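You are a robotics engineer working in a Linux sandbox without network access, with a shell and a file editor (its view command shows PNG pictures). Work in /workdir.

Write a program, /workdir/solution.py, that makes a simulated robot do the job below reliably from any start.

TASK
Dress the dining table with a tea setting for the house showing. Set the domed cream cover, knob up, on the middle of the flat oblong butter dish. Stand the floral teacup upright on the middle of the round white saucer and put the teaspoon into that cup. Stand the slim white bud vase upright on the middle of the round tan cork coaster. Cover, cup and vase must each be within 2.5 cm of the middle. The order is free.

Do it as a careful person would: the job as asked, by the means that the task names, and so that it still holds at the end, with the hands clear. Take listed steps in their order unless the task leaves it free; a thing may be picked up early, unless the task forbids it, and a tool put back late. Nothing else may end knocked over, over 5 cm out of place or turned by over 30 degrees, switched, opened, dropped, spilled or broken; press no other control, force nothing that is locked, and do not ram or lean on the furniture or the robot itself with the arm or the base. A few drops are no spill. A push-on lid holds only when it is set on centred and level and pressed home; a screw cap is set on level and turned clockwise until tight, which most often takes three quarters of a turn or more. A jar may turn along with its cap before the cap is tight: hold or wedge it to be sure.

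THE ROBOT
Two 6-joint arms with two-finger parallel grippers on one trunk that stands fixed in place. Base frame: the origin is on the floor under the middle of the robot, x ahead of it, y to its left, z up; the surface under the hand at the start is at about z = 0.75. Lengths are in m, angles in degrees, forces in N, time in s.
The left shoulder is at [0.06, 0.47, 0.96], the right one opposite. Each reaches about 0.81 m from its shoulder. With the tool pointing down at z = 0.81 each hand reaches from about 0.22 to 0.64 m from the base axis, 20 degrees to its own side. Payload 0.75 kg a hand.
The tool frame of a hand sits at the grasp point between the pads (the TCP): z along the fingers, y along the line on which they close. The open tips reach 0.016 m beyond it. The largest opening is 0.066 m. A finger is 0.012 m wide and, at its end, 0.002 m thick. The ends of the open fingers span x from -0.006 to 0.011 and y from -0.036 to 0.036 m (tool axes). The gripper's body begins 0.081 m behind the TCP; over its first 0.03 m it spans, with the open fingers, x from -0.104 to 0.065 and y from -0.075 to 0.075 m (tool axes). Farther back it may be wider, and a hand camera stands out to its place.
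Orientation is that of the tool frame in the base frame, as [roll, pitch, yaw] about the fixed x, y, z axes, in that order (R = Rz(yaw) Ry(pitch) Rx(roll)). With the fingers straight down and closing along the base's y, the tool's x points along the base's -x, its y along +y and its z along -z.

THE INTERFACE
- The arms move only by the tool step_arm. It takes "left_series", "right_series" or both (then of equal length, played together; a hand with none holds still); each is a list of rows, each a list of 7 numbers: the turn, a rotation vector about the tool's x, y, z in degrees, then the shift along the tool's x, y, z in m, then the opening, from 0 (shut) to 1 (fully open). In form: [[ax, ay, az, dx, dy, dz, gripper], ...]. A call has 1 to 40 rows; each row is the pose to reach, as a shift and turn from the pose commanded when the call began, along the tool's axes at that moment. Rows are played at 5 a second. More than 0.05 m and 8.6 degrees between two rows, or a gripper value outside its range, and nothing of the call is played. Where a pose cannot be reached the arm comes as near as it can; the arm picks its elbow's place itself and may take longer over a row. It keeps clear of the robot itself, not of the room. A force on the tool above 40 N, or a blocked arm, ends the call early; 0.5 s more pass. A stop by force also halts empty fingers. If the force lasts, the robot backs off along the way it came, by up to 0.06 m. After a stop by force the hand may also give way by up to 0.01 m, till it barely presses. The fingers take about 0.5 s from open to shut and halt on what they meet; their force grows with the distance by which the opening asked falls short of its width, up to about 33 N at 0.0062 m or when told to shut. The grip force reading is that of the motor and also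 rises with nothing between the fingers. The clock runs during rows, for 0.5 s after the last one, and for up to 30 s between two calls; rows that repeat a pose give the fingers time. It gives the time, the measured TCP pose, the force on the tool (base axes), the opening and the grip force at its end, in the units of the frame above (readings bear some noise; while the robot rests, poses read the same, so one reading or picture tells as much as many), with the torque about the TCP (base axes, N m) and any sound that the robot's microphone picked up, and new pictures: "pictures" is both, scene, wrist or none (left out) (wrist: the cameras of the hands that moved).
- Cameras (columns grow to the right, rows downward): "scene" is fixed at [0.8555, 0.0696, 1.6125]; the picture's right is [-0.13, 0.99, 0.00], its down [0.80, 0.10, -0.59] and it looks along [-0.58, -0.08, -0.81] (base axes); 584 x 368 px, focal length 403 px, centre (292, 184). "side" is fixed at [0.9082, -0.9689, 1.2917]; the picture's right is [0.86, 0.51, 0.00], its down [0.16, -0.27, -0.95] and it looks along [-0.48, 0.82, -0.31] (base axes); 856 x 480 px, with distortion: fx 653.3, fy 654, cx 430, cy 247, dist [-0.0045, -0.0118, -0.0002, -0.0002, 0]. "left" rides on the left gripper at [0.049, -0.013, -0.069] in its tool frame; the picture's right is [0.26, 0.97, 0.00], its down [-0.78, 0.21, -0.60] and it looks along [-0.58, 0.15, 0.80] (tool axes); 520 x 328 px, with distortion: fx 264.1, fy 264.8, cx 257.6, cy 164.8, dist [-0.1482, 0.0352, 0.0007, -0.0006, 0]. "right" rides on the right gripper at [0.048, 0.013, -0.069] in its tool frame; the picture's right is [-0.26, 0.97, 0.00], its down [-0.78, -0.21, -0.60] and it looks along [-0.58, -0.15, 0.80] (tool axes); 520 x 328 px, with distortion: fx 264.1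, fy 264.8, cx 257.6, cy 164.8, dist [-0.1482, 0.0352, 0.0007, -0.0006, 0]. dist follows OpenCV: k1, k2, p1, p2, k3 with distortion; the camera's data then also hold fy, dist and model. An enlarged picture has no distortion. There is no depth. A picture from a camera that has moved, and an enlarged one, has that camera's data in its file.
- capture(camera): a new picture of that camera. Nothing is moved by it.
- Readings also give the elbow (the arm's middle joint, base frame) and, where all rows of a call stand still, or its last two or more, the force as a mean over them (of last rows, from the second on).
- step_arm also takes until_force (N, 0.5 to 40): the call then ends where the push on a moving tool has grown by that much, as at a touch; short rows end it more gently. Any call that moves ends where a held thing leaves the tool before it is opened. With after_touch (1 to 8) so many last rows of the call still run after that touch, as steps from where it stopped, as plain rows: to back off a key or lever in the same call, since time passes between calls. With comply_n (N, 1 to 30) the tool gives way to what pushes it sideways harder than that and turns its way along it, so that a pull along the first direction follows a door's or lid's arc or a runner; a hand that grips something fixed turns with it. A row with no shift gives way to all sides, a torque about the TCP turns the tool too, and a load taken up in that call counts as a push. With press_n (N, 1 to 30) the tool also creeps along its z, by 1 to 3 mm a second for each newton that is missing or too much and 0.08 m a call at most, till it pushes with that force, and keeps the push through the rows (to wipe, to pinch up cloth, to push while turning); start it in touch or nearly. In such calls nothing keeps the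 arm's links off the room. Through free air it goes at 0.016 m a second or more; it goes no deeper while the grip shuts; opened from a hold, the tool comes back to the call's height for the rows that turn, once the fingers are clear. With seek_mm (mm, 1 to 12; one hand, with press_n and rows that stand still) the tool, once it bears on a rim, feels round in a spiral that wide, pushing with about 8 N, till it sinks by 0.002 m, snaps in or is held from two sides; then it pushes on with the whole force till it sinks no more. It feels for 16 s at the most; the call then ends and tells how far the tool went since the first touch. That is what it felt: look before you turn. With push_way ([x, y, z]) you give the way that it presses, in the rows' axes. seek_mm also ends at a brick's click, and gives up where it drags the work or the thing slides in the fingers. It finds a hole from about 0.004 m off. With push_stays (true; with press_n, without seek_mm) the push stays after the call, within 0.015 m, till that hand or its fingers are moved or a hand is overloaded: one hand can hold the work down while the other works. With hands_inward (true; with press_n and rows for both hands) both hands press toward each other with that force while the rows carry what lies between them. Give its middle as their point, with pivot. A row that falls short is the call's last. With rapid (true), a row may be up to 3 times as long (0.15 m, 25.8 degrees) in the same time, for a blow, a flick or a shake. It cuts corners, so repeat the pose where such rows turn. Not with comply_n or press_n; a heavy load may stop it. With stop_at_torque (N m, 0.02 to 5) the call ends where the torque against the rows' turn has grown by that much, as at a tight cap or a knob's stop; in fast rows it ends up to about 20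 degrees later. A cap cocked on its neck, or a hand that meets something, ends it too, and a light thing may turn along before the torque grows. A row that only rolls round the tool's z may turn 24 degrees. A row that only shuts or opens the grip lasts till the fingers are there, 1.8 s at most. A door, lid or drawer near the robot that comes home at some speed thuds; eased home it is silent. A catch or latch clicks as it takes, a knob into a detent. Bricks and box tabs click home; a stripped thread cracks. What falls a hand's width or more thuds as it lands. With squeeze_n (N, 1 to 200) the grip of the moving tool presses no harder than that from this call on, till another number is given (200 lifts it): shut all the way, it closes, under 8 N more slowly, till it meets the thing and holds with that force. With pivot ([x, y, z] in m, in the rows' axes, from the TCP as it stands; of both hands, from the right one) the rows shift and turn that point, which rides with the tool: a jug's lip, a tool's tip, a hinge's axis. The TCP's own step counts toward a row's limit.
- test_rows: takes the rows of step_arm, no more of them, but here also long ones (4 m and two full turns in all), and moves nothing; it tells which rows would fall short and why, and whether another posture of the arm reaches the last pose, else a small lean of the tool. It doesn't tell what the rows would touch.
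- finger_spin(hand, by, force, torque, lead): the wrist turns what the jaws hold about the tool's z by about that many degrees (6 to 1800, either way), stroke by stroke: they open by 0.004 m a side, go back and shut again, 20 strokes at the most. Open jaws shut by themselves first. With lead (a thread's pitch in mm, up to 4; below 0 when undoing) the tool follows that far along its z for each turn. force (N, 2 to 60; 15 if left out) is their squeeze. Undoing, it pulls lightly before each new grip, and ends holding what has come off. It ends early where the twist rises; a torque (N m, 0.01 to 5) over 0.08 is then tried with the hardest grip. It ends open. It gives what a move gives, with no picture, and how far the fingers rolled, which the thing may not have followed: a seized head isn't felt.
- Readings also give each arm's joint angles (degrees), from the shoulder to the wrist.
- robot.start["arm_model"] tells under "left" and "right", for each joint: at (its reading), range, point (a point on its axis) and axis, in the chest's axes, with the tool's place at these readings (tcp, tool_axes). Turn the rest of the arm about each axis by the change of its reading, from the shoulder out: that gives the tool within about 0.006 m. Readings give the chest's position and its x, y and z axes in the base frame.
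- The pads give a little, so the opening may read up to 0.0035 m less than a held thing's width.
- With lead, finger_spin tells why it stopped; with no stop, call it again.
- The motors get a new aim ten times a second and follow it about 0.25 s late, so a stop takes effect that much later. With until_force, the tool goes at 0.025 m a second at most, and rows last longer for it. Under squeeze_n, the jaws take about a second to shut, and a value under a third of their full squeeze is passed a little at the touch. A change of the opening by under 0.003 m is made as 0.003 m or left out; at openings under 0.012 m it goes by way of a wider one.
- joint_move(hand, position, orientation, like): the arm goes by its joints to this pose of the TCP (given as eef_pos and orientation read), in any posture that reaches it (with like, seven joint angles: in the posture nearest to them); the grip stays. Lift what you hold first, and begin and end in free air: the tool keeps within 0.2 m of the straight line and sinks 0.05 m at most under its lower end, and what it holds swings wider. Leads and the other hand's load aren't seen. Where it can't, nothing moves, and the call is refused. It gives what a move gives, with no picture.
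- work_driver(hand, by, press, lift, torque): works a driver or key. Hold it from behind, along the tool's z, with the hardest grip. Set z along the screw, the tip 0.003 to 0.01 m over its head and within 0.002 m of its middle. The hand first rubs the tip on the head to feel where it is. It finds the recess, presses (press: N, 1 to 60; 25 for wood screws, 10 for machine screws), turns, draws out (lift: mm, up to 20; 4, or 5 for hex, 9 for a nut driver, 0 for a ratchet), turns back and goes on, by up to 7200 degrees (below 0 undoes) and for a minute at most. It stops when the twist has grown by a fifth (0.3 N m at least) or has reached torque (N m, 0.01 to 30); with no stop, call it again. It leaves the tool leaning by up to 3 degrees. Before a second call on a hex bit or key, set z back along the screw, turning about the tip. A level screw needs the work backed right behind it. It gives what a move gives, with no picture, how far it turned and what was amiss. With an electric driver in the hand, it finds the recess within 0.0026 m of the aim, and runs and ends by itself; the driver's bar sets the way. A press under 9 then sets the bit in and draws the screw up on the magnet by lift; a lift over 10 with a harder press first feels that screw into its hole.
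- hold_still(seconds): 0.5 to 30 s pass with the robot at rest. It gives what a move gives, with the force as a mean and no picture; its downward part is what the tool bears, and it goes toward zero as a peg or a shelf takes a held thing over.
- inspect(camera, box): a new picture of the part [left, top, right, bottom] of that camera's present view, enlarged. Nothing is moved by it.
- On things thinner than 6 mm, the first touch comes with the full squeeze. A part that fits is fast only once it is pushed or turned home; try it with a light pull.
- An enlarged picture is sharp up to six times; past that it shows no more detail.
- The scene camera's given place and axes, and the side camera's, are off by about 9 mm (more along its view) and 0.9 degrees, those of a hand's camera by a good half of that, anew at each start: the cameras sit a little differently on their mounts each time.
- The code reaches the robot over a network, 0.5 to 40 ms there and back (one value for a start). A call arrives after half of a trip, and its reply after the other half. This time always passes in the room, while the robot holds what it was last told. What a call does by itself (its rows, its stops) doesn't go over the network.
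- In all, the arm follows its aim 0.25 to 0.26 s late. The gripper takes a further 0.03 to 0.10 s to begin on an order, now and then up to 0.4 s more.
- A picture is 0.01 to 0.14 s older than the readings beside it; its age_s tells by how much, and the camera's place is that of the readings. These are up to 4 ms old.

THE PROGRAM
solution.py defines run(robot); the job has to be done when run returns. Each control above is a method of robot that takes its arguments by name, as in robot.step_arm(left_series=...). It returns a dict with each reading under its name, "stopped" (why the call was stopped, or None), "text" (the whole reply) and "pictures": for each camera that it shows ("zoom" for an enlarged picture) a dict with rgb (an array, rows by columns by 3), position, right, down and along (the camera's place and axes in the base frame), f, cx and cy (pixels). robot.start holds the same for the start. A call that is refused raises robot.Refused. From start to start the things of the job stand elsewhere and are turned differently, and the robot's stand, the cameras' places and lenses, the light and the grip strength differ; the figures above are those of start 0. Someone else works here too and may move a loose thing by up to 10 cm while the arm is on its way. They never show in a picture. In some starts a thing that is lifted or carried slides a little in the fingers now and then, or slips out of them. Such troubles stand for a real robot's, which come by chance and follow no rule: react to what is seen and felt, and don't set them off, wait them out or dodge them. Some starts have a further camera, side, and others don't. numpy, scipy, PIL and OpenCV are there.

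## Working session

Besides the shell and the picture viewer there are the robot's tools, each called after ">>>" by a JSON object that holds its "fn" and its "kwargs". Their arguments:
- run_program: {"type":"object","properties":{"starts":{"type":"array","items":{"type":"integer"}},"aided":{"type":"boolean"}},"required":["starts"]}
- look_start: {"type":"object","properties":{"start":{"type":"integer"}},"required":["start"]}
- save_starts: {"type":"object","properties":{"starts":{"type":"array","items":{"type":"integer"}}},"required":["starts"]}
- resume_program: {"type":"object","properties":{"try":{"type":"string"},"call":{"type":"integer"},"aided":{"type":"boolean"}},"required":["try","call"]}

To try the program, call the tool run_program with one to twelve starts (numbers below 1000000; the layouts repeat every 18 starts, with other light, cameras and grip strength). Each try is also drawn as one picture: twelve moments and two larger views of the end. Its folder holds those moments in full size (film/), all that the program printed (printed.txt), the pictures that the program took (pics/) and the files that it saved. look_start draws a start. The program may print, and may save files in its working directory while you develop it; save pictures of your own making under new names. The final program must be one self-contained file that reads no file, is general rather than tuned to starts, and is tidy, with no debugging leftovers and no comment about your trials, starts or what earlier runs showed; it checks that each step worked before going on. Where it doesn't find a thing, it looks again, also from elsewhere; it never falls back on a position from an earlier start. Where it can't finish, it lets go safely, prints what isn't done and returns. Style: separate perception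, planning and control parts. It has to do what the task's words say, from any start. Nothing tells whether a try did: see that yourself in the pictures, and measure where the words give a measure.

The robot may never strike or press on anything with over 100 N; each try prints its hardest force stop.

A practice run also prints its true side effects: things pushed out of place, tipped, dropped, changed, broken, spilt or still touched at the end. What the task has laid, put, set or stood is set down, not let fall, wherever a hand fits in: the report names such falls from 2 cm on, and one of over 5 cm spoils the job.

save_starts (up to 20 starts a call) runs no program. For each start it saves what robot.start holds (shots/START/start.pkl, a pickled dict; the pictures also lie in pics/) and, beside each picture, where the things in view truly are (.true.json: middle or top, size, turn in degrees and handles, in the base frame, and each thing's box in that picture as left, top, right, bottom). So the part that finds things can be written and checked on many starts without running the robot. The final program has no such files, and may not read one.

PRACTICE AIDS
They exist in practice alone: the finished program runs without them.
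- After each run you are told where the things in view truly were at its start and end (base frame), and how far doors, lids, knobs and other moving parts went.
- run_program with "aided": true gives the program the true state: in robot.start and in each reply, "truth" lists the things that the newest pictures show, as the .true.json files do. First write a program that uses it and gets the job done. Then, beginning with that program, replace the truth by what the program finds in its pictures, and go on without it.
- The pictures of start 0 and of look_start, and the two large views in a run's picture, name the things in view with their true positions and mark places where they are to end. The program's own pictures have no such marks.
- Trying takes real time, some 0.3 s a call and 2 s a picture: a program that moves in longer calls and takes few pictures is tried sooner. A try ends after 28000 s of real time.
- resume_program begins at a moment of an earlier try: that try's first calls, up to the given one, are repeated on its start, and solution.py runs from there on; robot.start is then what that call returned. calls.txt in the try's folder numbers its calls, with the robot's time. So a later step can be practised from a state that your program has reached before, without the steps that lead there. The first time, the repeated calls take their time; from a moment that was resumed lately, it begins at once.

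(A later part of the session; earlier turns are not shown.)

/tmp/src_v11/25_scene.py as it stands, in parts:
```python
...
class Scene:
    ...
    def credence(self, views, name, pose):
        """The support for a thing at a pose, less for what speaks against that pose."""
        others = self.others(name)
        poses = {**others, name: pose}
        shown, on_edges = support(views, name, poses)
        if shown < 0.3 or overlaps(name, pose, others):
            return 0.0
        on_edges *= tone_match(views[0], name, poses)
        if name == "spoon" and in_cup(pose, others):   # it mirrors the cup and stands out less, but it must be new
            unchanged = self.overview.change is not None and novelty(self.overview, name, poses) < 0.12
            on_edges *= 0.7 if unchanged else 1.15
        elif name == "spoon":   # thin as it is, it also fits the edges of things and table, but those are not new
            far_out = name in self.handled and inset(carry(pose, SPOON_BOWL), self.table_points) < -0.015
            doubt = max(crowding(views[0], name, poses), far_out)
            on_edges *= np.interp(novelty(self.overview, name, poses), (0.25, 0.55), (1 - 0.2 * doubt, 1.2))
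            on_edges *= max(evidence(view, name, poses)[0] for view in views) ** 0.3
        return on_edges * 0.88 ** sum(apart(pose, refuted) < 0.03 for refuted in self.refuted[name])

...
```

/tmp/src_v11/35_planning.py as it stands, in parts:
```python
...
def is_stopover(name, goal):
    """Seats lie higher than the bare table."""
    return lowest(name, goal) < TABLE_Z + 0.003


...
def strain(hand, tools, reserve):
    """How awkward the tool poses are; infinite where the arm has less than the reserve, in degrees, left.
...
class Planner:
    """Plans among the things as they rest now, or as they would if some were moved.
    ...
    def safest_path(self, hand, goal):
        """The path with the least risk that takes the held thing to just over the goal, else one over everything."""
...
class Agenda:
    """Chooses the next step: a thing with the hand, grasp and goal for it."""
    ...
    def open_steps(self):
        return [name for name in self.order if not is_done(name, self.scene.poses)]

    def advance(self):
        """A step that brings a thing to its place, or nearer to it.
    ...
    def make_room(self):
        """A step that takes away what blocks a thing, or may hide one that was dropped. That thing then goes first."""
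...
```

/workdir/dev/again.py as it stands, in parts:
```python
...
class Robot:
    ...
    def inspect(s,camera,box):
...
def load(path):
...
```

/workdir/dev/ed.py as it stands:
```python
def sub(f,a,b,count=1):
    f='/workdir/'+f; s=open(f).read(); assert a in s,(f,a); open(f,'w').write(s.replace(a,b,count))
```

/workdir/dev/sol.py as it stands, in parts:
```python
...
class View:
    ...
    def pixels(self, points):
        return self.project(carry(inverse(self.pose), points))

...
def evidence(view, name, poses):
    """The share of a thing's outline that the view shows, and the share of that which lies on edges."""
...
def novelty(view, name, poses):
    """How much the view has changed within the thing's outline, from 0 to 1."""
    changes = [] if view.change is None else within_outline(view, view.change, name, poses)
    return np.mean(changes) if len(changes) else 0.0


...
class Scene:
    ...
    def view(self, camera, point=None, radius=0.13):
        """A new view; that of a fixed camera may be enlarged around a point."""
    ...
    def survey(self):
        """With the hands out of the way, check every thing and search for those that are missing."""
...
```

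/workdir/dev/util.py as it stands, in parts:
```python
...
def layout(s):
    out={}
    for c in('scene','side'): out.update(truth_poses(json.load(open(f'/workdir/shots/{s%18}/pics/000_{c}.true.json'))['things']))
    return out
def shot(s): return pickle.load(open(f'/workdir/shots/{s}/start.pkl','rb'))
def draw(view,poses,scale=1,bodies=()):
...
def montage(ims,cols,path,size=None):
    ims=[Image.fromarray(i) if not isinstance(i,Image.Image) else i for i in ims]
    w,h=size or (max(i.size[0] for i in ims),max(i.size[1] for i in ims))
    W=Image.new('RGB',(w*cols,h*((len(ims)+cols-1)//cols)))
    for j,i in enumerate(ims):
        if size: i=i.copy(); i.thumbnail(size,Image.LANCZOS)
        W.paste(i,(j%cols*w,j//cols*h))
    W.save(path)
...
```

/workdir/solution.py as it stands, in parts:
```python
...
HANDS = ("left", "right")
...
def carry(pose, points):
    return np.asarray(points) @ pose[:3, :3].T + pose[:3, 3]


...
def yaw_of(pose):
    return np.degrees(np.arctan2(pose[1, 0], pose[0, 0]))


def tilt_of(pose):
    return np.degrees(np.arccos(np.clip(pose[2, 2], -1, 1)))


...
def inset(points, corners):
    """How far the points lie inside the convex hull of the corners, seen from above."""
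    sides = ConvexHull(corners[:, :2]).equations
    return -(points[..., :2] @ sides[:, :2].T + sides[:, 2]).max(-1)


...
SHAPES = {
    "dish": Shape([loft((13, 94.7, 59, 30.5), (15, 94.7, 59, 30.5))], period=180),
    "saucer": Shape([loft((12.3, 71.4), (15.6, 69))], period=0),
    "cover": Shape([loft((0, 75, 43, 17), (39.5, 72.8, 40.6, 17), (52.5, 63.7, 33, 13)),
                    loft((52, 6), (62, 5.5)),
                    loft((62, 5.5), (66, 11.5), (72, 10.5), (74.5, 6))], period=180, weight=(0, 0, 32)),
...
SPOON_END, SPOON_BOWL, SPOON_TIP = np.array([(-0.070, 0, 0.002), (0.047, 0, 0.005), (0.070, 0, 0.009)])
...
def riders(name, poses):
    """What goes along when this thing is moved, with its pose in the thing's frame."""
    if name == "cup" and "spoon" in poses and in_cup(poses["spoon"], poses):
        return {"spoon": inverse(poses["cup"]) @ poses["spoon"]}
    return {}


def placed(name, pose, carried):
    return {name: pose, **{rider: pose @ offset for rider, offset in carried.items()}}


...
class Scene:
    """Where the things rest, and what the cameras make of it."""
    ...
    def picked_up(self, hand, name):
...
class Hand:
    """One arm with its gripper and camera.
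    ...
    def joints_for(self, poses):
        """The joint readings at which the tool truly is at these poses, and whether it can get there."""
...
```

```bash
cd /workdir/dev; export OMP_NUM_THREADS=1; cat > /tmp/t51.py <<'EOF'
import sys; sys.path.insert(0,'/workdir/dev')
from again import *
sc,d,args=load('../runs/045_start5/state51.pkl'); print('had spoon', 'spoon' in sc.poses, [k for k,kw,_ in d['calls']], [kw for k,kw,_ in d['calls']][:8])
sc.poses.pop('spoon',None); sc.refuted['spoon']=[]
sc.survey()
print(sc.poses.keys(), sc.fitted.keys())
P=sc.poses['spoon']; v=sc.views[0]
print([evidence(v,'spoon',sc.poses) for v in sc.views], novelty(sc.overview,'spoon',sc.poses))
z=sc.view('scene',P[:3,3],0.09); print(evidence(z,'spoon',sc.poses))
c=v.pixels(P[None,:3,3])[0].astype(int)
def crop(im,s): return im[max(0,(c[1]-50)*s):(c[1]+50)*s,(c[0]-60)*s:(c[0]+60)*s]
a=crop(draw(v,{},5),5); b=crop(draw(v,sc.poses,5),5)
ch=cv2.resize((np.clip(sc.overview.change,0,1)*255).astype(np.uint8),None,fx=5,fy=5); ch=np.dstack([crop(ch,5)]*3)
bs=crop(cv2.resize(sc.before_spoon.astype(np.uint8),None,fx=5,fy=5),5)
montage([a,b,ch,bs],2,'/tmp/s51.png')
EOF
python3 /tmp/t51.py
```

```text
had spoon True ['capture', 'capture', 'capture', 'inspect', 'inspect', 'inspect', 'inspect'] [{'camera': 'scene'}, {'camera': 'left'}, {'camera': 'right'}, {'camera': 'scene', 'box': [219, 139, 321, 203]}, {'camera': 'scene', 'box': [214, 136, 315, 200]}, {'camera': 'scene', 'box': [219, 157, 329, 227]}, {'camera': 'scene', 'box': [168, 137, 273, 203]}]
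dict_keys(['dish', 'saucer', 'coaster', 'cover', 'cup', 'vase', 'spoon']) dict_keys(['dish', 'saucer', 'coaster', 'cover', 'cup', 'vase', 'spoon'])
[(np.float64(0.2916666666666667), 0.7429091661586157), (0.0, 0.0), (0.0, 0.0)] 0.14936824
(np.float64(0.2713178294573643), 0.7193503744576574)
```

View /tmp/s51.png

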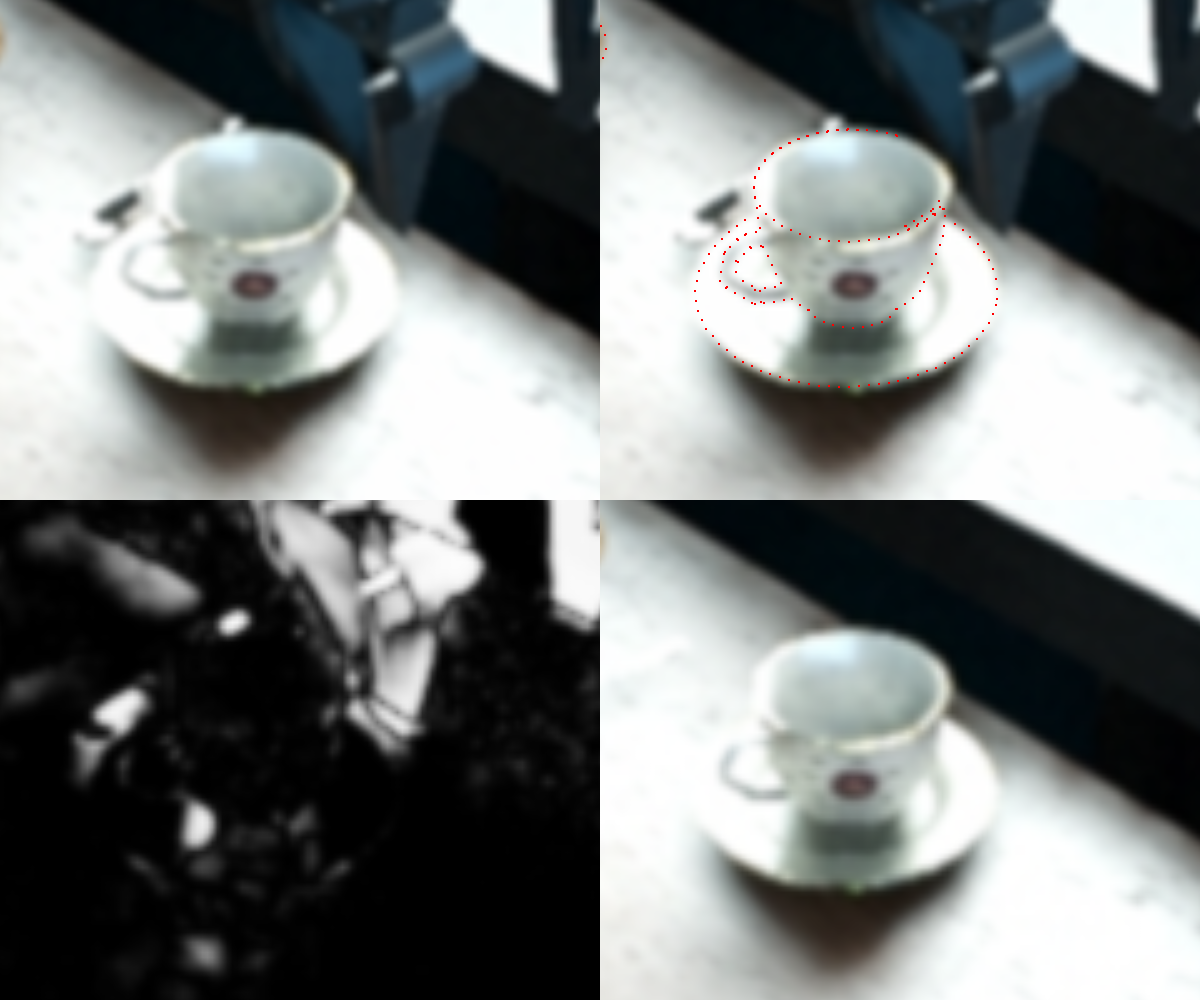

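```bash
cd /workdir; python3 - <<'EOF'
import sys; sys.path.insert(0,'dev')
from ed import sub
import inspect; print(inspect.getsource(sub))
EOF
grep -n "LIKELY *=\|SURE *=\|SURE, LIKELY\|LIKELY, SURE" src/*.py; sed -n 1,130p src/35_planning.py
```

```text
def sub(f,a,b,count=1):
    f='/workdir/'+f; s=open(f).read(); assert a in s,(f,a); open(f,'w').write(s.replace(a,b,count))

src/25_scene.py:5:SURE, LIKELY = 0.72, 0.6                   # shares of an outline that lie on edges
# ======================================================================================
# Planning
# ======================================================================================

# How far the fingers open on the way in and out; "bowl" is that of the spoon.
OPENINGS = {"cover": 0.052, "vase": 0.066, "cup": 0.036, "spoon": 0.032, "bowl": 0.044}
# Things are carried low, so that one that slips comes to no harm, yet so that it would drop clear of the fingers.
CARRY_HEIGHTS = {"cover": 0.025, "vase": 0.04, "cup": 0.03, "spoon": 0.02}  # of the lowest point over the table
RISES = (0, 0.012, 0.025, 0.045, 0.075, 0.11, 0.15)                         # by which they may pass over others
OVER_CUP = 0.095
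HOVER_Z = TABLE_Z + 0.185              # a hand whose lowest point is here passes over everything
MARGINS = (0.025, 0.012)               # kept from other things; the first that gives a plan is taken
# Settings of the planner, tried in this order.
EASY = ((15, 15, False), (7, 15, False), (7, 12, False))
EFFORTS = EASY + ((7, 7, False), (7, 7, True), (3, 3, True))
TOLERANCE = 0.018                      # from the middle: what the task allows, less the error of the measurement
NEAR = 0.055                           # the length of the last, straight part of the way to a grasp
# Where the left hand looks from (x, y, z, azimuth); the right one mirrors it. They wait at the first.
VIEWPOINTS = [(0.30, 0.46, 1.08, -72), (0.28, 0.20, 1.08, -15), (0.50, 0.30, 1.08, -90), (0.30, 0.40, 1.08, -20)]


def tool_at(point, depth, azimuth, tilt, roll=0):
    """A tool that leans from the vertical and has the point between its pads, at the depth along its z."""
    rotation = turn("yxz", (180 - tilt, roll, azimuth))
    return frame(point - rotation @ (PAD_X, 0, depth), rotation)


def rim_grasp(bearing, side, tilt):
    """One finger in the cup and one outside, leaning so that the inner one lies along the wall."""
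    return tool_at(turn("z", bearing) @ (0.0412, 0, 0.046), 0.014, bearing + 90 * side, tilt, 10 * side)


def spoon_grasps(point, tilts, rolls):
    """The fingertips on either side of a point of the spoon and a little below it, whichever face is up."""
    grasps = []
    for rest, azimuth, tilt, roll in itertools.product(RESTS["spoon"], (0, 180), tilts, rolls):
        x, y, z = carry(rest, point)
        tips = (x, y, max(z - 0.007, 0.005 * np.sin(np.radians(abs(tilt)))))
        grasps.append(inverse(rest) @ tool_at(tips, TIP_Z, azimuth, tilt, roll))
    return grasps


def axis_grasps(height, tilts):
    return [tool_at((0, 0, height), 0.005, azimuth, tilt) for azimuth in range(0, 360, 15) for tilt in tilts]


# Tool poses in the frame of each thing. The awkward ones are for things that have fallen or lie far out.
GRASPS = {
    "cover": axis_grasps(0.067, (0, 15, 30, 40, 50, 57)),
    "vase": axis_grasps(0.126, (0, 15, 30, 45, 60)),
    "cup": [rim_grasp(bearing, side, tilt)
            for bearing in range(60, 301, 15) for side in (1, -1) for tilt in (-15, 0, 15, 30)],
    "spoon": spoon_grasps((-0.030, 0, 0.004), range(-30, 41, 10), [0]),
}
AWKWARD_GRASPS = {
    "cover": [],
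    "vase": axis_grasps(0.065, (-135, -115, -90, -65, 50, 65, 90, 115, 135)),
    "cup": [rim_grasp(bearing, side, 42) for bearing in range(60, 301, 15) for side in (1, -1)],
    "spoon": spoon_grasps((-0.030, 0, 0.004), range(-45, 46, 15), (-25, -13, 0, 13, 25)) +
             spoon_grasps((-0.052, 0, 0.001), (-25, 0, 25), (-15, 0, 15)) +
             spoon_grasps((0.014, 0, 0.012), (-30, -15, 0, 15, 30), (-7, 0, 7)) +
             spoon_grasps((0.046, 0, 0.008), (-30, -15, 0, 15, 30), (-10, 0, 10)),
}


def part_of(name, grasp):
    """What the fingers take with this grasp."""
    return "bowl" if name == "spoon" and grasp[0, 3] > 0.03 else name


def seats(name, poses):
    """The poses in which a thing is where the task wants it; a handle counts a little toward its middle."""
    base = poses[BASES[name]]
    if name == "spoon":
        return np.array([base @ spoon_in_cup(azimuth, roll) for azimuth in range(0, 360, 15) for roll in (0, 180)])
    yaws = yaw_of(base) + np.arange(0, 360, SHAPES[name].period if name == "cover" else 15)
    return np.array([standing(*base[:2, 3], yaw, TABLE_Z + FLOORS[BASES[name]]) @ frame(-0.25 * SHAPES[name].middle)
                     for yaw in yaws])


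def is_stopover(name, goal):
    """Seats lie higher than the bare table."""
    return lowest(name, goal) < TABLE_Z + 0.003


def backed_off(tool, distance):
    """The tool drawn back, halfway between its own axis and straight up."""
    way = UP - tool[:3, 2]
    return shifted(tool, distance * way / length(way))


def within_reach(hand, tool):
    """The pose, drawn toward the shoulder at its height if it is too far for the arm."""
    for _ in range(12):
        if hand.joints_for(tool)[0][2] > np.radians(32) and hand.arm.spare_reach(tool) > 0:
            break
        inward = -hand.arm.wrist_offset(tool) * (1, 1, 0)
        tool = shifted(tool, 0.008 * inward / length(inward))
    return tool


def bottom(bodies):
    return min(carry(pose, solid.corners)[:, 2].min() for solid, pose in bodies)


def room_below(tool, opening, poses):
    """How far the fingers are over the table, or over a flat thing."""
    points = np.vstack([carry(tool @ finger, FINGER_TIP.skin) for finger in finger_poses(opening)])
    return (points[:, 2] - floor_under(points, poses, 0.003)).min()


def clears_shelf(hand, tool):
    """The robot keeps its hands off its own shelf, going by their readings."""
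    if tool[0, 3] > 0.42:
        return True
    reading = hand.arm.tool(hand.joints_for(tool)[0])
    return all(solid.gap(carry(inverse(pose), SHELF)) > 0.004 for solid, pose in gripper(reading, 0.03))


def opening_for(part, tool, poses):
    """How far the fingers open for a grasp; less for the spoon's stem where it lies close to a rim."""
    cramped = part == "spoon" and room_below(tool, OPENINGS[part], poses) < -0.003
    return 0.018 if cramped else OPENINGS[part]


def way_out(name, pose, poses):
    """The shift along the table that frees a thing which may reach under the rim of the dish or the saucer."""
    points, shift = carry(pose, SHAPES[name].corners), np.zeros(3)
    for base in [base for base in ("dish", "saucer") if base in poses and SHAPES[name].flat]:
        depths = inset(points, carry(poses[base], SHAPES[base].corners))
```

```bash
cd /workdir; sed -n 195,400p src/35_planning.py; cat dev/t_plan.py
```

```text
    def clears(self, bodies, margin):
        return all(solid.gap(carry(inverse(pose), self.points), margin) >= margin for solid, pose in bodies)


class Planner:
    """Plans among the things as they rest now, or as they would if some were moved.

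    take_reserve, put_reserve: the degrees that the joints keep from their limits at either end of a transfer.
    awkward: whether the awkward grasps may be used, and things other than the spoon be carried high.
    """

    def __init__(self, scene, take_reserve=2, put_reserve=2, awkward=True, moved=None):
        self.scene, self.take_reserve, self.put_reserve, self.awkward = scene, take_reserve, put_reserve, awkward
        self.poses = {**scene.poses, **(moved or {})}

    def room_around(self, name):
        """A thing that has gone missing may well be where it was."""
        return Room({**self.scene.unseen, **self.poses}, [name, *riders(name, self.poses)])

    def in_vain(self, name, tool):
        """A part of the spoon that was missed twice is not where it seems to be; another part may be."""
        tips = (PAD_X, 0, TIP_Z)
        return name == "spoon" and sum(length(carry(tool, tips) - carry(miss, tips)) < 0.03
                                       for miss in self.scene.misses) >= 2

    def hand_fits(self, hand, name, pose, grasp, margin):
        """Whether the open hand can come to and go from a grasp of the thing at this pose."""
        others = Room({**self.poses, **placed(name, pose, riders(name, self.poses))}, [name, *FLOORS])
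        itself, tool = Room({name: pose}), pose @ grasp
        near = backed_off(tool, NEAR)
        tools = [tool, backed_off(tool, NEAR / 2), near] + line(near, hover_over(hand, tool))[1::2]
        joints, within = hand.joints_for(tools)
        if not within.all() or abs(np.diff(joints, axis=0)).max() > 0.6 or self.in_vain(name, tool):
            return False
        opening = opening_for(part_of(name, grasp), tool, self.poses)
        if room_below(tool, opening, self.poses) < -0.003 or not others.clears(fingers(tool, 0), 0.3 * margin):
            return False
        for step, at in zip(tools, joints):
            body = [(solid, step) for solid in HAND_BODY + [HAND_CAMERA]] + [(ARM_LINK, hand.arm.links(at)[1])]
            if not (bottom(body) > TABLE_Z + 0.025 and others.clears(body, margin) and itself.clears(body, 0.007)
                    and others.clears(fingers(step, opening), 0.3 * margin) and clears_shelf(hand, step)):
                return False
        return True

    def free_height(self, hand, name, grip, tool, room, margin):
        """The least height at which the hand can hold the thing over this place."""
        rises = RISES if self.awkward or name == "spoon" else RISES[:4]
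        for height in least_height(name, tool @ grip, self.poses) + np.array(rises):
            there = raised(hand, tool, name, grip, height)
            if room.clears(bodies_of(name, there @ grip) + gripper(there, 0.03), margin) and clears_shelf(hand, there):
                return height
        return np.inf

    def carry_paths(self, hand, name, grip, start, end, margin):
        """Paths of the tool that carry a thing from start to just over end, rising only where they must."""
        def reachable(tools):
            joints, within = hand.joints_for(tools)
            return within.all() and abs(np.diff(joints, axis=0)).max() < 0.6

        room = self.room_around(name)
        sideways = np.cross(UP, end[:3, 3] - start[:3, 3]) / max(apart(start, end), 1e-6)
        for bow, turns in itertools.product((0, 0.05, -0.05, 0.1, -0.1), (0, 1, -1)):
            course = [start] + line(start, end, turns)
            steps = np.arange(len(course))
            course = [shifted(tool, bow * sideways * np.sin(np.pi * step / steps[-1]))
                      for step, tool in zip(steps, course)]
            if not reachable([raised(hand, tool, name, grip, 0.06) for tool in course]):
                continue
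            needs = np.array([self.free_height(hand, name, grip, tool, room,
                                               min(margin, 0.004 + 0.15 * min(apart(tool, start), apart(tool, end))))
                              for tool in course])
            needs[-1] = max(needs[-1], lowest(name, end @ grip) - TABLE_Z + 0.025)
            if np.isfinite(needs).all():
                heights = (needs - 0.015 * np.maximum(abs(steps[:, None] - steps) - 1, 0)).max(1)
                path = [raised(hand, tool, name, grip, height) for tool, height in zip(course, heights)]
                path = line(start, path[0]) + path[1:]
                if reachable(path):
                    yield path

    def risk(self, hand, path):
        """A stretched arm may stop; a slip does more harm from high up, onto a dish or near the table's edge."""
        name, total = hand.held, 0.6 * np.maximum(np.radians(42) - hand.joints_for(path)[0][:, 2], 0).sum()
        for pose in path @ hand.grip:
            corners = carry(pose, SHAPES[name].corners)
            height = corners[:, 2].min() - TABLE_Z
            total += height + 2 * max(0.0, height - 0.05) + 2 * (floor_under(corners, self.poses).max() - TABLE_Z)
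            total += 4 * max(0.0, 0.05 - inset(carry(pose, SHAPES[name].weight), self.scene.table_points))
        return total

    def safest_path(self, hand, goal):
        """The path with the least risk that takes the held thing to just over the goal, else one over everything."""
        name, grip, end = hand.held, hand.grip, goal @ inverse(hand.grip)
        options = [(weight * self.risk(hand, path), path) for margin, weight in zip(MARGINS, (1, 1.25))
                   for path in self.carry_paths(hand, name, grip, hand.pose, end, margin)]
        if options:
            return min(options, key=lambda option: option[0])[1]
        first, last = (raised(hand, tool, name, grip, HOVER_Z - TABLE_Z) for tool in (hand.pose, end))
        return line(hand.pose, first) + line(first, last)

    def transfer(self, name, start, goals, grasps):
        """The easiest way to take a thing from start to one of the goals: hand, grasp and goal.

        grasps maps each hand to the grasps that it may use. start is None for a thing that is held.
        """
        options, tall = [], Room(self.poses, [name, *riders(name, self.poses), *FLOORS, BASES[name]])
        goals = goals[[tall.clears(bodies_of(name, goal), 0.003) for goal in goals]]
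        for hand, choice in grasps.items():
            costs = strain(hand, goals[:, None] @ choice, self.put_reserve)
            if start is not None:
                costs = costs + strain(hand, start @ choice, self.take_reserve) + 1.5 * repeats(hand, start @ choice)
            facing = (hand.pose if start is None else start @ choice)[..., :3, 1]
            costs = costs + 0.2 * (1 - np.sum((goals[:, None] @ choice)[..., :3, 1] * facing, -1))
            options += [(costs[goal, grasp], hand, grasp, goal) for goal, grasp in np.argwhere(np.isfinite(costs))]
        options.sort(key=lambda option: option[0])
        for margin, worse_by in zip(MARGINS, (2, 10 if self.awkward else 4)):
            takes, paths_tried = {}, 0
            for _, hand, index, goal in [option for option in options if option[0] < options[0][0] + worse_by]:
                grasp, goal = grasps[hand][index], goals[goal]
                if (hand, index) not in takes:
                    takes[hand, index] = start is None or self.hand_fits(hand, name, start, grasp, margin)
                if takes[hand, index] and self.hand_fits(hand, name, goal, grasp, margin):
                    tool = hand.pose if start is None else start @ grasp
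                    if any(self.carry_paths(hand, name, inverse(grasp), tool, goal @ grasp, margin)):
                        return hand, grasp, goal
                    paths_tried += 1
                    if paths_tried > 5:
                        break
        return None

    def all_grasps(self, name):
        grasps = np.array(GRASPS[name] + AWKWARD_GRASPS[name] * self.awkward)
        return {hand: grasps for hand in self.scene.hands.values()}

    def possible_grasps(self, name):
        """The grasps with which each hand can take the thing where it rests."""
        pose = self.poses[name]
        reachable = {hand: choice[np.isfinite(strain(hand, pose @ choice, self.take_reserve))]
                     for hand, choice in self.all_grasps(name).items()}
        return {hand: choice[[self.hand_fits(hand, name, pose, grasp, MARGINS[-1]) for grasp in choice]]
                for hand, choice in reachable.items()}

    def has_room(self, name, place, margin):
        """Whether the thing, with all that is under and over it, is clear of the others."""
        return (inset(self.room_around(name).points, carry(place, SHAPES[name].skin)) < -margin).all()

    def places(self, name, pose):
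        """Poses all over the table: the right way up and, if the thing is not, also as it lies."""
        spots = grid(np.arange(0.2, 0.8, 0.025), np.arange(-0.5, 0.5, 0.025))
        spots = spots[inset(spots, self.scene.table_points) > 0.6 * SHAPES[name].radius]
        turns = [(yaw, RESTS[name][0]) for yaw in range(0, SHAPES[name].period or 1, 30)]
        turns += [(yaw, rest) for yaw in range(0, 360, 30) for rest in RESTS[name][1:] if tilt_of(pose) > 45]
        return np.reshape([standing(x, y, yaw) @ rest for x, y in spots for yaw, rest in turns], (-1, 4, 4))

    def stopovers(self, name, start, grasps, places):
        """Those of the places that are free and from which a hand can take the thing to its seat, the best first."""
        def costs(hand, choice, at_other_end):
            useful = np.isfinite(at_other_end)
            both = strain(hand, places[:, None] @ choice[useful], self.put_reserve) + at_other_end[useful]
            return both.min(1, initial=np.inf)

        goals, any_grasp = seats(name, self.poses), self.all_grasps(name)
        there = [costs(hand, choice, np.zeros(1) if start is None else strain(hand, start @ choice, self.take_reserve))
                 for hand, choice in grasps.items()]
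        onward = [costs(hand, choice, strain(hand, goals[:, None] @ choice, self.put_reserve).min(0))
                  for hand, choice in any_grasp.items()]
        total = np.min(there, 0) + np.min(onward, 0)
        order = [index for index in np.argsort(total) if np.isfinite(total[index])]
        for margin in MARGINS:
            free = (places[index] for index in order if self.has_room(name, places[index], margin))
            for place in itertools.islice(free, 0, 30, 3):
                if self.transfer(name, place, goals, any_grasp):
                    yield place

    def to_stopover(self, name, start, grasps, places):
        legs = (self.transfer(name, start, place[None], grasps)
                for place in self.stopovers(name, start, grasps, places))
        return next(filter(None, legs), None)

    def plan(self, name):
        """A transfer of a resting thing to its seat, or else to a stopover."""
        start = self.poses[name]
        return (self.transfer(name, start, seats(name, self.poses), self.all_grasps(name)) or
                self.to_stopover(name, start, self.possible_grasps(name), self.places(name, start)))

    def goal_of_held(self, hand, intended):
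        """Where the held thing is to go: to the stopover that was intended, if it was one and is still free."""
        name, grasps = hand.held, {hand: inverse(hand.grip)[None]}
        stopover = is_stopover(name, intended) and self.has_room(name, intended, 0.005)
        leg = self.transfer(name, None, intended[None], grasps) if stopover else None
        if not leg and BASES[name] in self.poses:
            leg = (self.transfer(name, None, seats(name, self.poses), grasps) or
                   self.to_stopover(name, None, grasps, self.places(name, hand.pose @ hand.grip)))
        return leg[2] if leg else None

    def aside(self, name, spot, distance):
        """A transfer that takes a thing at least this far from a spot."""
        places = self.places(name, self.poses[name])
        places = places[length(places[:, :2, 3] - spot[:2, 3]) > distance]
        return self.to_stopover(name, self.poses[name], self.possible_grasps(name), places)


def is_done(name, poses):
    if name not in poses or BASES[name] not in poses:
        return False
    pose, base = poses[name], poses[BASES[name]]
from util import *
import sol,os
sol.true_mount=lambda p,m,o:m
np.set_printoptions(suppress=True,precision=2,linewidth=200)
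def simulate(s,poses):
    r=type('R',(),{'start':shot(s)}); hands={h:Hand(r,h) for h in HANDS}; sc=Scene(r,hands); sc.poses=poses
    sc.table_points=np.vstack([carry(pose, 0.8 * SHAPES[name].corners)[:, :2] for name, pose in layout(s).items()]+[carry(pose, 0.8 * SHAPES[name].corners)[:, :2] for name, pose in poses.items()])
    out=f'{s:2d}'; ag=Agenda(sc); ag.order=os.environ['ORDER'].split(',') if os.environ.get('ORDER') else ag.order
    for leg in range(10):
        if not ag.open_steps(): break
        t=time.time(); st=ag.advance(); room=not st; st=st or ag.make_room()
        if not st: out+=f' | NONE {ag.open_steps()} {time.time()-t:.0f}s'; break
        name,hand,g,goal=st; tl=lambda T:round(180-tilt_of(T)); a,b=sc.poses[name]@g,goal@g
        bend=np.degrees(hand.joints_for([a,b])[0][:,2])
        awk=not any(np.allclose(g,x) for x in GRASPS[name])
        out+=f" | {'ASIDE ' if room else ''}{name[:3]}{'BOWL' if part_of(name,g)=='bowl' else '*' if awk else ''} {hand.side[0]} t{tl(a)}/{tl(b)} b{bend[0]:.0f}/{bend[1]:.0f} p{np.degrees(hand.joints_for([a,b])[0][:,4].min()):.0f}"+(f' {time.time()-t:.0f}s' if time.time()-t>3 else '')+(f' via' if is_stopover(name,goal) else '')
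        if os.environ.get('PATHS'):
            sc.overview=type('O',(),{'image':None})(); keep=hand.joints,sc.poses; hand.joints=hand.joints_for(a)[0]; sc.picked_up(hand,name); path=Planner(sc).safest_path(hand,goal)
            out+=f" H{max(lowest(name,T@hand.grip)-TABLE_Z for T in path)*100:.0f} B{np.degrees(hand.joints_for(path)[0][:,2].min()):.0f}"; hand.held=None; hand.joints,sc.poses=keep
        if name=='spoon' and not is_stopover(name,goal): goal=shifted(goal,-0.003*UP)
        sc.poses={**sc.poses,**placed(name,goal,riders(name,sc.poses))}
    else: out+=' | NONE loop'
    return out
def free(name,pose,poses):
    others={k:v for k,v in poses.items() if k!=name}
    return Room(others,FLOORS if name in('spoon',) else ()).clears(bodies_of(name,pose),0.002) and 0.3<pose[0,3]<0.72
def scenario(kind,seed):
    rng=np.random.default_rng(seed); s=seed%18; poses=layout(s)
    def seat(n): S=seats(n,poses); poses[n]=S[np.argmin([angle_between(x,poses[n]) for x in S])]
    while True:
        if kind=='moved':
            name=list(BASES)[rng.integers(4)] if rng.random()<0.75 else list(FLOORS)[rng.integers(3)]
            a=rng.uniform(0,6.3); pose=shifted(poses[name],rng.uniform(0.05,0.1)*np.array([np.cos(a),np.sin(a),0]))
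            if (inset(Room(poses,[name]).points,carry(pose,SHAPES[name].corners))<-0.01).all() and 0.3<pose[0,3]<0.72: break
        else:
            name=kind; seat('cover'); seat('cup')
            p=poses[name][:2,3]+rng.random()*(poses[BASES[name]][:2,3]-poses[name][:2,3])+rng.normal(0,0.03 if name=='spoon' else 0.06,2)
            pose=settled(name,standing(*p,rng.uniform(0,360))@RESTS[name][rng.integers(2) if name=='spoon' else 1],poses)
            if free(name,pose,poses) and not in_cup(pose,poses) and (name!='spoon' or apart(pose,poses['cup'])>0.04): break
    poses[name]=pose
    if kind=='vase': poses['spoon']=poses['cup']@spoon_in_cup(180,0,True)
    return s,poses,f'{kind} {seed} {name} {pose[:2,3]} y{yaw_of(pose@inverse(RESTS[name][-1] if tilt_of(pose)>45 else np.eye(4))):.0f} t{tilt_of(pose):.0f}:'
if __name__=='__main__':
    for k in range(int(sys.argv[2]),int(sys.argv[3])):
        s,poses,text=(k,layout(k),'') if sys.argv[1]=='plain' else scenario(sys.argv[1],k)
        print(text,simulate(s,poses),flush=True)
```

```bash
cd /workdir; python3 - <<'EOF'
import sys; sys.path.insert(0,'dev')
from ed import sub
sub('src/25_scene.py','novelty(self.overview, name, poses) < 0.12','novelty(self.overview, name, poses) < 0.2')
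EOF
sed -n 130,192p src/35_planning.py; grep -n "def inset" -A12 src/*.py; grep -n "def carry(" -A8 src/*.py; grep -n "def spoon_in_cup" -A10 src/*.py; grep -l "spoon.*\(slipped\|left the\|lost\|dropped\)" runs/*/printed.txt | wc -l; grep -h -i "spoon" runs/040*/printed.txt | grep -v "^done" | sort | uniq -c
```

```text
        depths = inset(points, carry(poses[base], SHAPES[base].corners))
        if -0.006 < depths.max() < 0.02:
            away = (points[depths.argmax()] - poses[base][:3, 3]) * (1, 1, 0)
            shift += (depths.max() + 0.008) * away / length(away)
    return shift


def hover_over(hand, tool):
    """A pose over everything, from which the hand's camera has the grasp in view."""
    near = backed_off(tool, NEAR)
    rise = max(0.0, HOVER_Z - bottom(gripper(near, FULL_OPENING)))
    way = -tool[:3, 2] * (1, 1, 0) + max(-tool[2, 2], 0.7) * UP
    return within_reach(hand, shifted(near, rise * way / way[2]))


def viewpoint(hand, number=0):
    x, y, z, azimuth = VIEWPOINTS[number % len(VIEWPOINTS)]
    mirror = 1 if hand.side == "left" else -1
    return tool_at((x, mirror * y, z), 0, mirror * azimuth, 5)


def viewpoint_over(hand, spot):
    """A pose over everything, from which the hand's camera sees all that lies around a spot."""
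    x, y, _ = spot[:3, 3] - hand.arm.shoulder
    azimuth = np.degrees(np.arctan2(y, x))
    return within_reach(hand, tool_at(carry(standing(*spot[:2, 3], azimuth), (-0.11, 0, 0.25)), 0, azimuth, 5))


def raised(hand, tool, name, grip, height):
    return within_reach(hand, shifted(tool, (TABLE_Z + height - lowest(name, tool @ grip)) * UP))


def least_height(name, pose, poses):
    """The height at which a thing is carried here if nothing is in its way; a spoon comes out of the cup."""
    over_cup = name == "spoon" and "cup" in poses and length((carry(pose, SPOON_BOWL) - poses["cup"][:3, 3])[:2]) < 0.04
    return OVER_CUP if over_cup else CARRY_HEIGHTS[name]


def strain(hand, tools, reserve):
    """How awkward the tool poses are; infinite where the arm has less than the reserve, in degrees, left.

    A nearly straight elbow counts most: there the joints' friction reads as a force that stops the arm.
    """
    joints, within = hand.joints_for(tools)
    bend, roll, pitch, twist = np.moveaxis(np.degrees(joints[..., 2:]), -1, 0)
    tilt = np.degrees(np.arccos(np.clip(-tools[..., 2, 2], -1, 1)))
    cost = (tilt / 35) ** 2 + (np.maximum(50 - bend, 0) / 13) ** 2 + (np.maximum(35 - pitch, 0) / 12) ** 2
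    cost += (np.maximum(38 - bend, 0) / 3) ** 2 + (roll / 100) ** 2 + (twist / 150) ** 4
    spare = (joints > JOINT_LOW + np.radians(reserve) * np.array([1, 0.3, 2, 1, 0.5, 1])).all(-1)
    return np.where(within & spare & (joints < JOINT_HIGH - np.radians(reserve)).all(-1), cost, np.inf)


def repeats(hand, tools):
    """How often the hand has already tried to grasp at about these tool poses."""
    return sum((length(tools[:, :3, 3] - tried[:3, 3]) < 0.015) &
               (np.sum(tools[:, :3, :3] * tried[:3, :3], (1, 2)) > 1 + 2 * np.cos(np.radians(20)))
               for tried in hand.tried)


class Room:
    """The things that a hand and its load must keep clear of."""

    def __init__(self, poses, without=()):
src/00_head.py:97:def inset(points, corners):
src/00_head.py-98-    """How far the points lie inside the convex hull of the corners, seen from above."""
src/00_head.py-99-    sides = ConvexHull(corners[:, :2]).equations
src/00_head.py-100-    return -(points[..., :2] @ sides[:, :2].T + sides[:, 2]).max(-1)
src/00_head.py-101-
src/00_head.py-102-
src/00_head.py-103-def grid(*ranges):
src/00_head.py-104-    return np.array(list(itertools.product(*ranges)), float)
src/00_head.py-105-
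src/00_head.py-106-
src/00_head.py-107-def around(reach, step):
src/00_head.py-108-    """Evenly spaced numbers from -reach to reach, with zero among them."""
src/00_head.py-109-    count = int(round(reach / step))
src/00_head.py:48:def carry(pose, points):
src/00_head.py-49-    return np.asarray(points) @ pose[:3, :3].T + pose[:3, 3]
src/00_head.py-50-
src/00_head.py-51-
src/00_head.py-52-def shifted(pose, shift):
src/00_head.py-53-    return frame(pose[:3, 3] + shift, pose[:3, :3])
src/00_head.py-54-
src/00_head.py-55-
src/00_head.py-56-def nudged(pose, twist):
src/10_shapes.py:155:def spoon_in_cup(azimuth, roll, leaning=False):
src/10_shapes.py-156-    """The spoon in the cup's frame: just over floor and rim as it is let go, or leaning on them."""
src/10_shapes.py-157-    slope, height = (49, 0.007) if leaning else (45, 0.011)
src/10_shapes.py-158-    rotation = turn("xyz", (roll, slope, azimuth))
src/10_shapes.py-159-    return frame(turn("z", azimuth) @ (0.017, 0, height) - rotation @ SPOON_TIP, rotation)
src/10_shapes.py-160-
src/10_shapes.py-161-
src/10_shapes.py-162-def finger_poses(opening):
src/10_shapes.py-163-    """The two fingers in the tool frame."""
src/10_shapes.py-164-    return [frame((0, side * opening / 2, 0), np.diag([1.0, side, 1.0])) for side in (1, -1)]
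src/10_shapes.py-165-
55
      1 NOT done: put the spoon into the cup
      1 the fingers missed the spoon
      2 the spoon has slipped from the fingers
      3 the table has changed on the way to the spoon
```

```bash
cd /workdir; cp -r src /tmp/src_v12; python3 - <<'EOF'
import sys; sys.path.insert(0,'dev')
from ed import sub
sub('src/35_planning.py','''        for hand, choice in grasps.items():
            costs = strain(hand, goals[:, None] @ choice, self.put_reserve)
''','''        for hand, choice in grasps.items():
            costs = strain(hand, goals[:, None] @ choice, self.put_reserve) + self.exposure(name, goals)[:, None]
''')
sub('src/35_planning.py','''    def transfer(self, name, start, goals, grasps):''','''    def exposure(self, name, goals):
        """A spoon that slips over the cup bounces toward its handle, which had better point away from the edge."""
        landings = goals[:, :3, 3] - 0.12 * goals[:, :3, 0]
        return EXPOSURE * (name == "spoon") * np.maximum(-inset(landings, self.scene.table_points), 0)

    def transfer(self, name, start, goals, grasps):''')
sub('src/35_planning.py','OVER_CUP = 0.095','OVER_CUP = 0.095\nEXPOSURE = 15')
EOF
cat dev/build.py; cat > dev/t_handle_dir.py <<'EOF'
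from t_plan import *
def one(s,w):
    sol.EXPOSURE=w
    poses=layout(s)
    r=type('R',(),{'start':shot(s)}); hands={h:Hand(r,h) for h in HANDS}; sc=Scene(r,hands); sc.poses=poses
    sc.table_points=np.vstack([carry(pose, 0.8 * SHAPES[name].corners)[:, :2] for name, pose in layout(s).items()])
    ag=Agenda(sc); out=''
    for leg in range(10):
        if not ag.open_steps(): break
        st=ag.advance() or ag.make_room()
        if not st: return out+'NONE'
        name,hand,g,goal=st; a,b=sc.poses[name]@g,goal@g
        if name=='spoon':
            J=np.degrees(hand.joints_for([a,b])[0])
            sc.overview=type('O',(),{'image':None})(); keep=hand.joints,sc.poses; start=sc.poses[name]; hand.joints=hand.joints_for(a)[0]; sc.picked_up(hand,name); path=Planner(sc).safest_path(hand,goal)
            ends=np.array([carry(T@hand.grip,SPOON_END) for T in path]); hand.held=None; hand.joints,sc.poses=keep
            out+=f"{hand.side[0]} yaw {yaw_of(start):4.0f}->{yaw_of(goal):4.0f} t{180-tilt_of(a):.0f}/{180-tilt_of(b):.0f} b{J[0,2]:.0f}/{J[1,2]:.0f} p{J[:,4].min():.0f} r{J[1,3]:.0f} n{len(path)} cupx {sc.poses['cup'][0,3]:.2f} endx {ends[-1,0]:.2f} min {ends[:,0].min():.2f}"+(' via; ' if is_stopover(name,goal) else '')
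            if not is_stopover(name,goal): return out
        sc.poses={**sc.poses,**placed(name,goal,riders(name,sc.poses))}
    return out
for s in range(int(sys.argv[1]),int(sys.argv[2])):
    for w in (0,15,30): print(s,w,one(s,w),flush=True)
EOF
cp solution.py /tmp/keep_solution.py; python3 dev/build.py; cp /tmp/keep_solution.py solution.py; cd dev; export OMP_NUM_THREADS=1; (python3 t_handle_dir.py 0 9 > /tmp/h1.txt 2>&1 &) ; python3 t_handle_dir.py 9 18 > /tmp/h2.txt 2>&1; sleep 25; cat /tmp/h1.txt /tmp/h2.txt
```

```text
import glob,sys
parts=[open(f).read().strip('\n') for f in sorted(glob.glob('/workdir/src/*.py'))]
text='\n\n\n'.join(parts)+'\n'
open('/workdir/dev/sol.py','w').write(text)
if len(sys.argv)>1:
    for extra in sys.argv[1:]: text+='\n\n'+open(f'/workdir/dev/{extra}.py').read()
open('/workdir/solution.py','w').write(text)
0 0 r yaw    5->-120 t10/35 b84/49 p36 r2 n33 cupx 0.39 endx 0.43 min 0.27
0 15 r yaw    5->-120 t10/35 b84/49 p36 r2 n33 cupx 0.39 endx 0.43 min 0.27
0 30 r yaw    5->-120 t10/35 b84/49 p36 r2 n33 cupx 0.39 endx 0.43 min 0.27
1 0 r yaw -178->-168 t0/45 b79/55 p44 r-50 n15 cupx 0.41 endx 0.50 min 0.41
1 15 r yaw -178->-168 t0/45 b79/55 p44 r-50 n15 cupx 0.41 endx 0.50 min 0.41
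1 30 r yaw -178->-168 t0/45 b79/55 p44 r-50 n15 cupx 0.41 endx 0.50 min 0.41
2 0 r yaw  -85-> -93 t10/35 b94/69 p34 r32 n20 cupx 0.35 endx 0.35 min 0.33
2 15 r yaw  -85-> -93 t10/35 b94/69 p34 r32 n20 cupx 0.35 endx 0.35 min 0.33
2 30 r yaw  -85-> -93 t10/35 b94/69 p34 r32 n20 cupx 0.35 endx 0.35 min 0.33
3 0 l yaw    0-> -18 t20/25 b45/49 p61 r-13 n13 cupx 0.37 endx 0.29 min 0.19
3 15 l yaw    0-> -33 t20/25 b45/47 p61 r-8 n16 cupx 0.37 endx 0.30 min 0.20
3 30 l yaw    0-> -33 t20/25 b45/47 p61 r-8 n16 cupx 0.37 endx 0.30 min 0.20
4 0 r yaw  180->-152 t0/45 b53/43 p42 r-43 n15 cupx 0.36 endx 0.43 min 0.43
4 15 r yaw  180->-152 t0/45 b53/43 p42 r-43 n15 cupx 0.36 endx 0.43 min 0.43
4 30 r yaw  180->-152 t0/45 b53/43 p42 r-43 n15 cupx 0.36 endx 0.43 min 0.43
5 0 r yaw    0-> -24 t20/25 b102/48 p31 r25 n16 cupx 0.32 endx 0.24 min 0.24
5 15 r yaw    0-> 156 t10/35 b97/51 p36 r-37 n38 cupx 0.32 endx 0.40 min 0.30
5 30 r yaw    0-> 156 t10/35 b97/51 p36 r-37 n38 cupx 0.32 endx 0.40 min 0.30
6 0 r yaw   96->  85 t10/35 b114/51 p28 r-21 n13 cupx 0.43 endx 0.42 min 0.30
6 15 r yaw   96->  85 t10/35 b114/51 p28 r-21 n13 cupx 0.43 endx 0.42 min 0.30
6 30 r yaw   96->  85 t10/35 b114/51 p28 r-21 n13 cupx 0.43 endx 0.42 min 0.30
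7 0 r yaw -178->-152 t10/35 b77/73 p33 r-34 n15 cupx 0.36 endx 0.44 min 0.42
7 15 r yaw -178->-152 t10/35 b77/73 p33 r-34 n15 cupx 0.36 endx 0.44 min 0.42
7 30 r yaw -178->-152 t10/35 b77/73 p33 r-34 n15 cupx 0.36 endx 0.44 min 0.42
8 0 r yaw -172->-161 t10/35 b63/70 p39 r-37 n13 cupx 0.36 endx 0.44 min 0.44
8 15 r yaw -172->-161 t10/35 b63/70 p39 r-37 n13 cupx 0.36 endx 0.44 min 0.44
8 30 r yaw -172->-161 t10/35 b63/70 p39 r-37 n13 cupx 0.36 endx 0.44 min 0.44
9 0 r yaw  109->-150 t10/35 b105/55 p35 r-22 n29 cupx 0.44 endx 0.51 min 0.34
9 15 r yaw  109->-150 t10/35 b105/55 p35 r-22 n29 cupx 0.44 endx 0.51 min 0.34
9 30 r yaw  109->-150 t10/35 b105/55 p35 r-22 n29 cupx 0.44 endx 0.51 min 0.34
10 0 r yaw -148->-123 t10/35 b58/48 p36 r-4 n17 cupx 0.36 endx 0.41 min 0.41
10 15 r yaw -148->-123 t10/35 b58/48 p36 r-4 n17 cupx 0.36 endx 0.41 min 0.41
10 30 r yaw -148->-123 t10/35 b58/48 p36 r-4 n17 cupx 0.36 endx 0.41 min 0.41
11 0 r yaw    0-> -55 t0/45 b69/56 p56 r51 n20 cupx 0.33 endx 0.28 min 0.28
11 15 r yaw    0-> -70 t0/45 b69/65 p46 r55 n23 cupx 0.33 endx 0.30 min 0.30
11 30 r yaw    0-> -70 t0/45 b69/65 p46 r55 n23 cupx 0.33 endx 0.30 min 0.30
12 0 l yaw -179->-105 t0/45 b59/67 p61 r34 n23 cupx 0.39 endx 0.41 min 0.40
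12 15 l yaw -179->-105 t0/45 b59/67 p61 r34 n23 cupx 0.39 endx 0.41 min 0.40
12 30 l yaw -179->-105 t0/45 b59/67 p61 r34 n23 cupx 0.39 endx 0.41 min 0.40
13 0 r yaw   71-> 175 t0/45 b110/47 p35 r-50 n28 cupx 0.43 endx 0.52 min 0.30
13 15 r yaw   71-> 175 t0/45 b110/47 p35 r-50 n28 cupx 0.43 endx 0.52 min 0.30
13 30 r yaw   71-> 175 t0/45 b110/47 p35 r-50 n28 cupx 0.43 endx 0.52 min 0.30
14 0 l yaw    0-> -15 t20/25 b51/57 p59 r-15 n13 cupx 0.35 endx 0.26 min 0.26
14 15 l yaw    0-> -60 t20/25 b51/54 p59 r2 n21 cupx 0.35 endx 0.30 min 0.26
14 30 l yaw    0-> -60 t20/25 b51/54 p59 r2 n21 cupx 0.35 endx 0.30 min 0.26
15 0 l yaw  -23->   8 t0/45 b43/66 p69 r-32 n17 cupx 0.36 endx 0.27 min 0.27
15 15 l yaw  -23->-112 t0/45 b43/69 p69 r35 n25 cupx 0.36 endx 0.39 min 0.32
15 30 l yaw  -23->-127 t0/45 b43/76 p69 r42 n27 cupx 0.36 endx 0.41 min 0.32
16 0 l yaw    0-> -15 t10/35 b47/50 p63 r-20 n14 cupx 0.34 endx 0.25 min 0.25
16 15 l yaw    0-> -90 t10/35 b47/48 p63 r17 n26 cupx 0.34 endx 0.34 min 0.25
16 30 l yaw    0-> -90 t10/35 b47/48 p63 r17 n26 cupx 0.34 endx 0.34 min 0.25
17 0 r yaw  -85->  -7 t0/45 b68/55 p56 r35 n24 cupx 0.34 endx 0.25 min 0.25
17 15 r yaw  -85-> 113 t0/45 b68/53 p56 r-33 n45 cupx 0.34 endx 0.37 min 0.34
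17 30 r yaw  -85-> 113 t0/45 b68/53 p56 r-33 n45 cupx 0.34 endx 0.37 min 0.34
```

```bash
cd /workdir; python3 - <<'EOF'
import sys; sys.path.insert(0,'dev')
from ed import sub
sub('src/35_planning.py','\nEXPOSURE = 15','')
sub('src/35_planning.py','''    def exposure(self, name, goals):
        """A spoon that slips over the cup bounces toward its handle, which had better point away from the edge."""
        landings = goals[:, :3, 3] - 0.12 * goals[:, :3, 0]
        return EXPOSURE * (name == "spoon") * np.maximum(-inset(landings, self.scene.table_points), 0)
''','''    def exposure(self, name, goals):
        """The cost of a spoon's handle that points off the table, for that is where the spoon may fall."""
        beyond_handle = goals[:, :3, 3] - 0.12 * goals[:, :3, 0]
        return 15 * (name == "spoon") * np.maximum(-inset(beyond_handle, self.scene.table_points), 0)
''')
EOF
python3 dev/build.py; awk 'length>120' solution.py | wc -l; diff /tmp/solution_final2.py solution.py; grep -n "table_points" solution.py; cd dev; export OMP_NUM_THREADS=1; (python3 t_plan.py spoon 0 14 > /tmp/p1.txt 2>&1 &); timeout 500 python3 t_plan.py moved 0 18 > /tmp/p2.txt 2>&1; sleep 20; grep -c . /tmp/p1.txt /tmp/p2.txt; grep -h -E "NONE|Error|Traceback" /tmp/p1.txt /tmp/p2.txt | cut -c1-220
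```

```text
0
991c991
<             unchanged = self.overview.change is not None and novelty(self.overview, name, poses) < 0.12
---
>             unchanged = self.overview.change is not None and novelty(self.overview, name, poses) < 0.2
1514a1515,1519
>     def exposure(self, name, goals):
>         """The cost of a spoon's handle that points off the table, for that is where the spoon may fall."""
>         beyond_handle = goals[:, :3, 3] - 0.12 * goals[:, :3, 0]
>         return 15 * (name == "spoon") * np.maximum(-inset(beyond_handle, self.scene.table_points), 0)
> 
1523c1528
<             costs = strain(hand, goals[:, None] @ choice, self.put_reserve)
---
>             costs = strain(hand, goals[:, None] @ choice, self.put_reserve) + self.exposure(name, goals)[:, None]
864:        self.table_points = np.zeros((0, 2))
994:            far_out = name in self.handled and inset(carry(pose, SPOON_BOWL), self.table_points) < -0.015
1018:                under_rim, near_edge = rise > 0.001, inset(carry(pose, SPOON_END), self.table_points) < -0.02
1128:        self.table_points = np.vstack([self.table_points] + footprints)
1502:            total += 4 * max(0.0, 0.05 - inset(carry(pose, SHAPES[name].weight), self.scene.table_points))
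1518:        return 15 * (name == "spoon") * np.maximum(-inset(beyond_handle, self.scene.table_points), 0)
1569:        spots = spots[inset(spots, self.scene.table_points) > 0.6 * SHAPES[name].radius]
/tmp/p1.txt:14
/tmp/p2.txt:18
```

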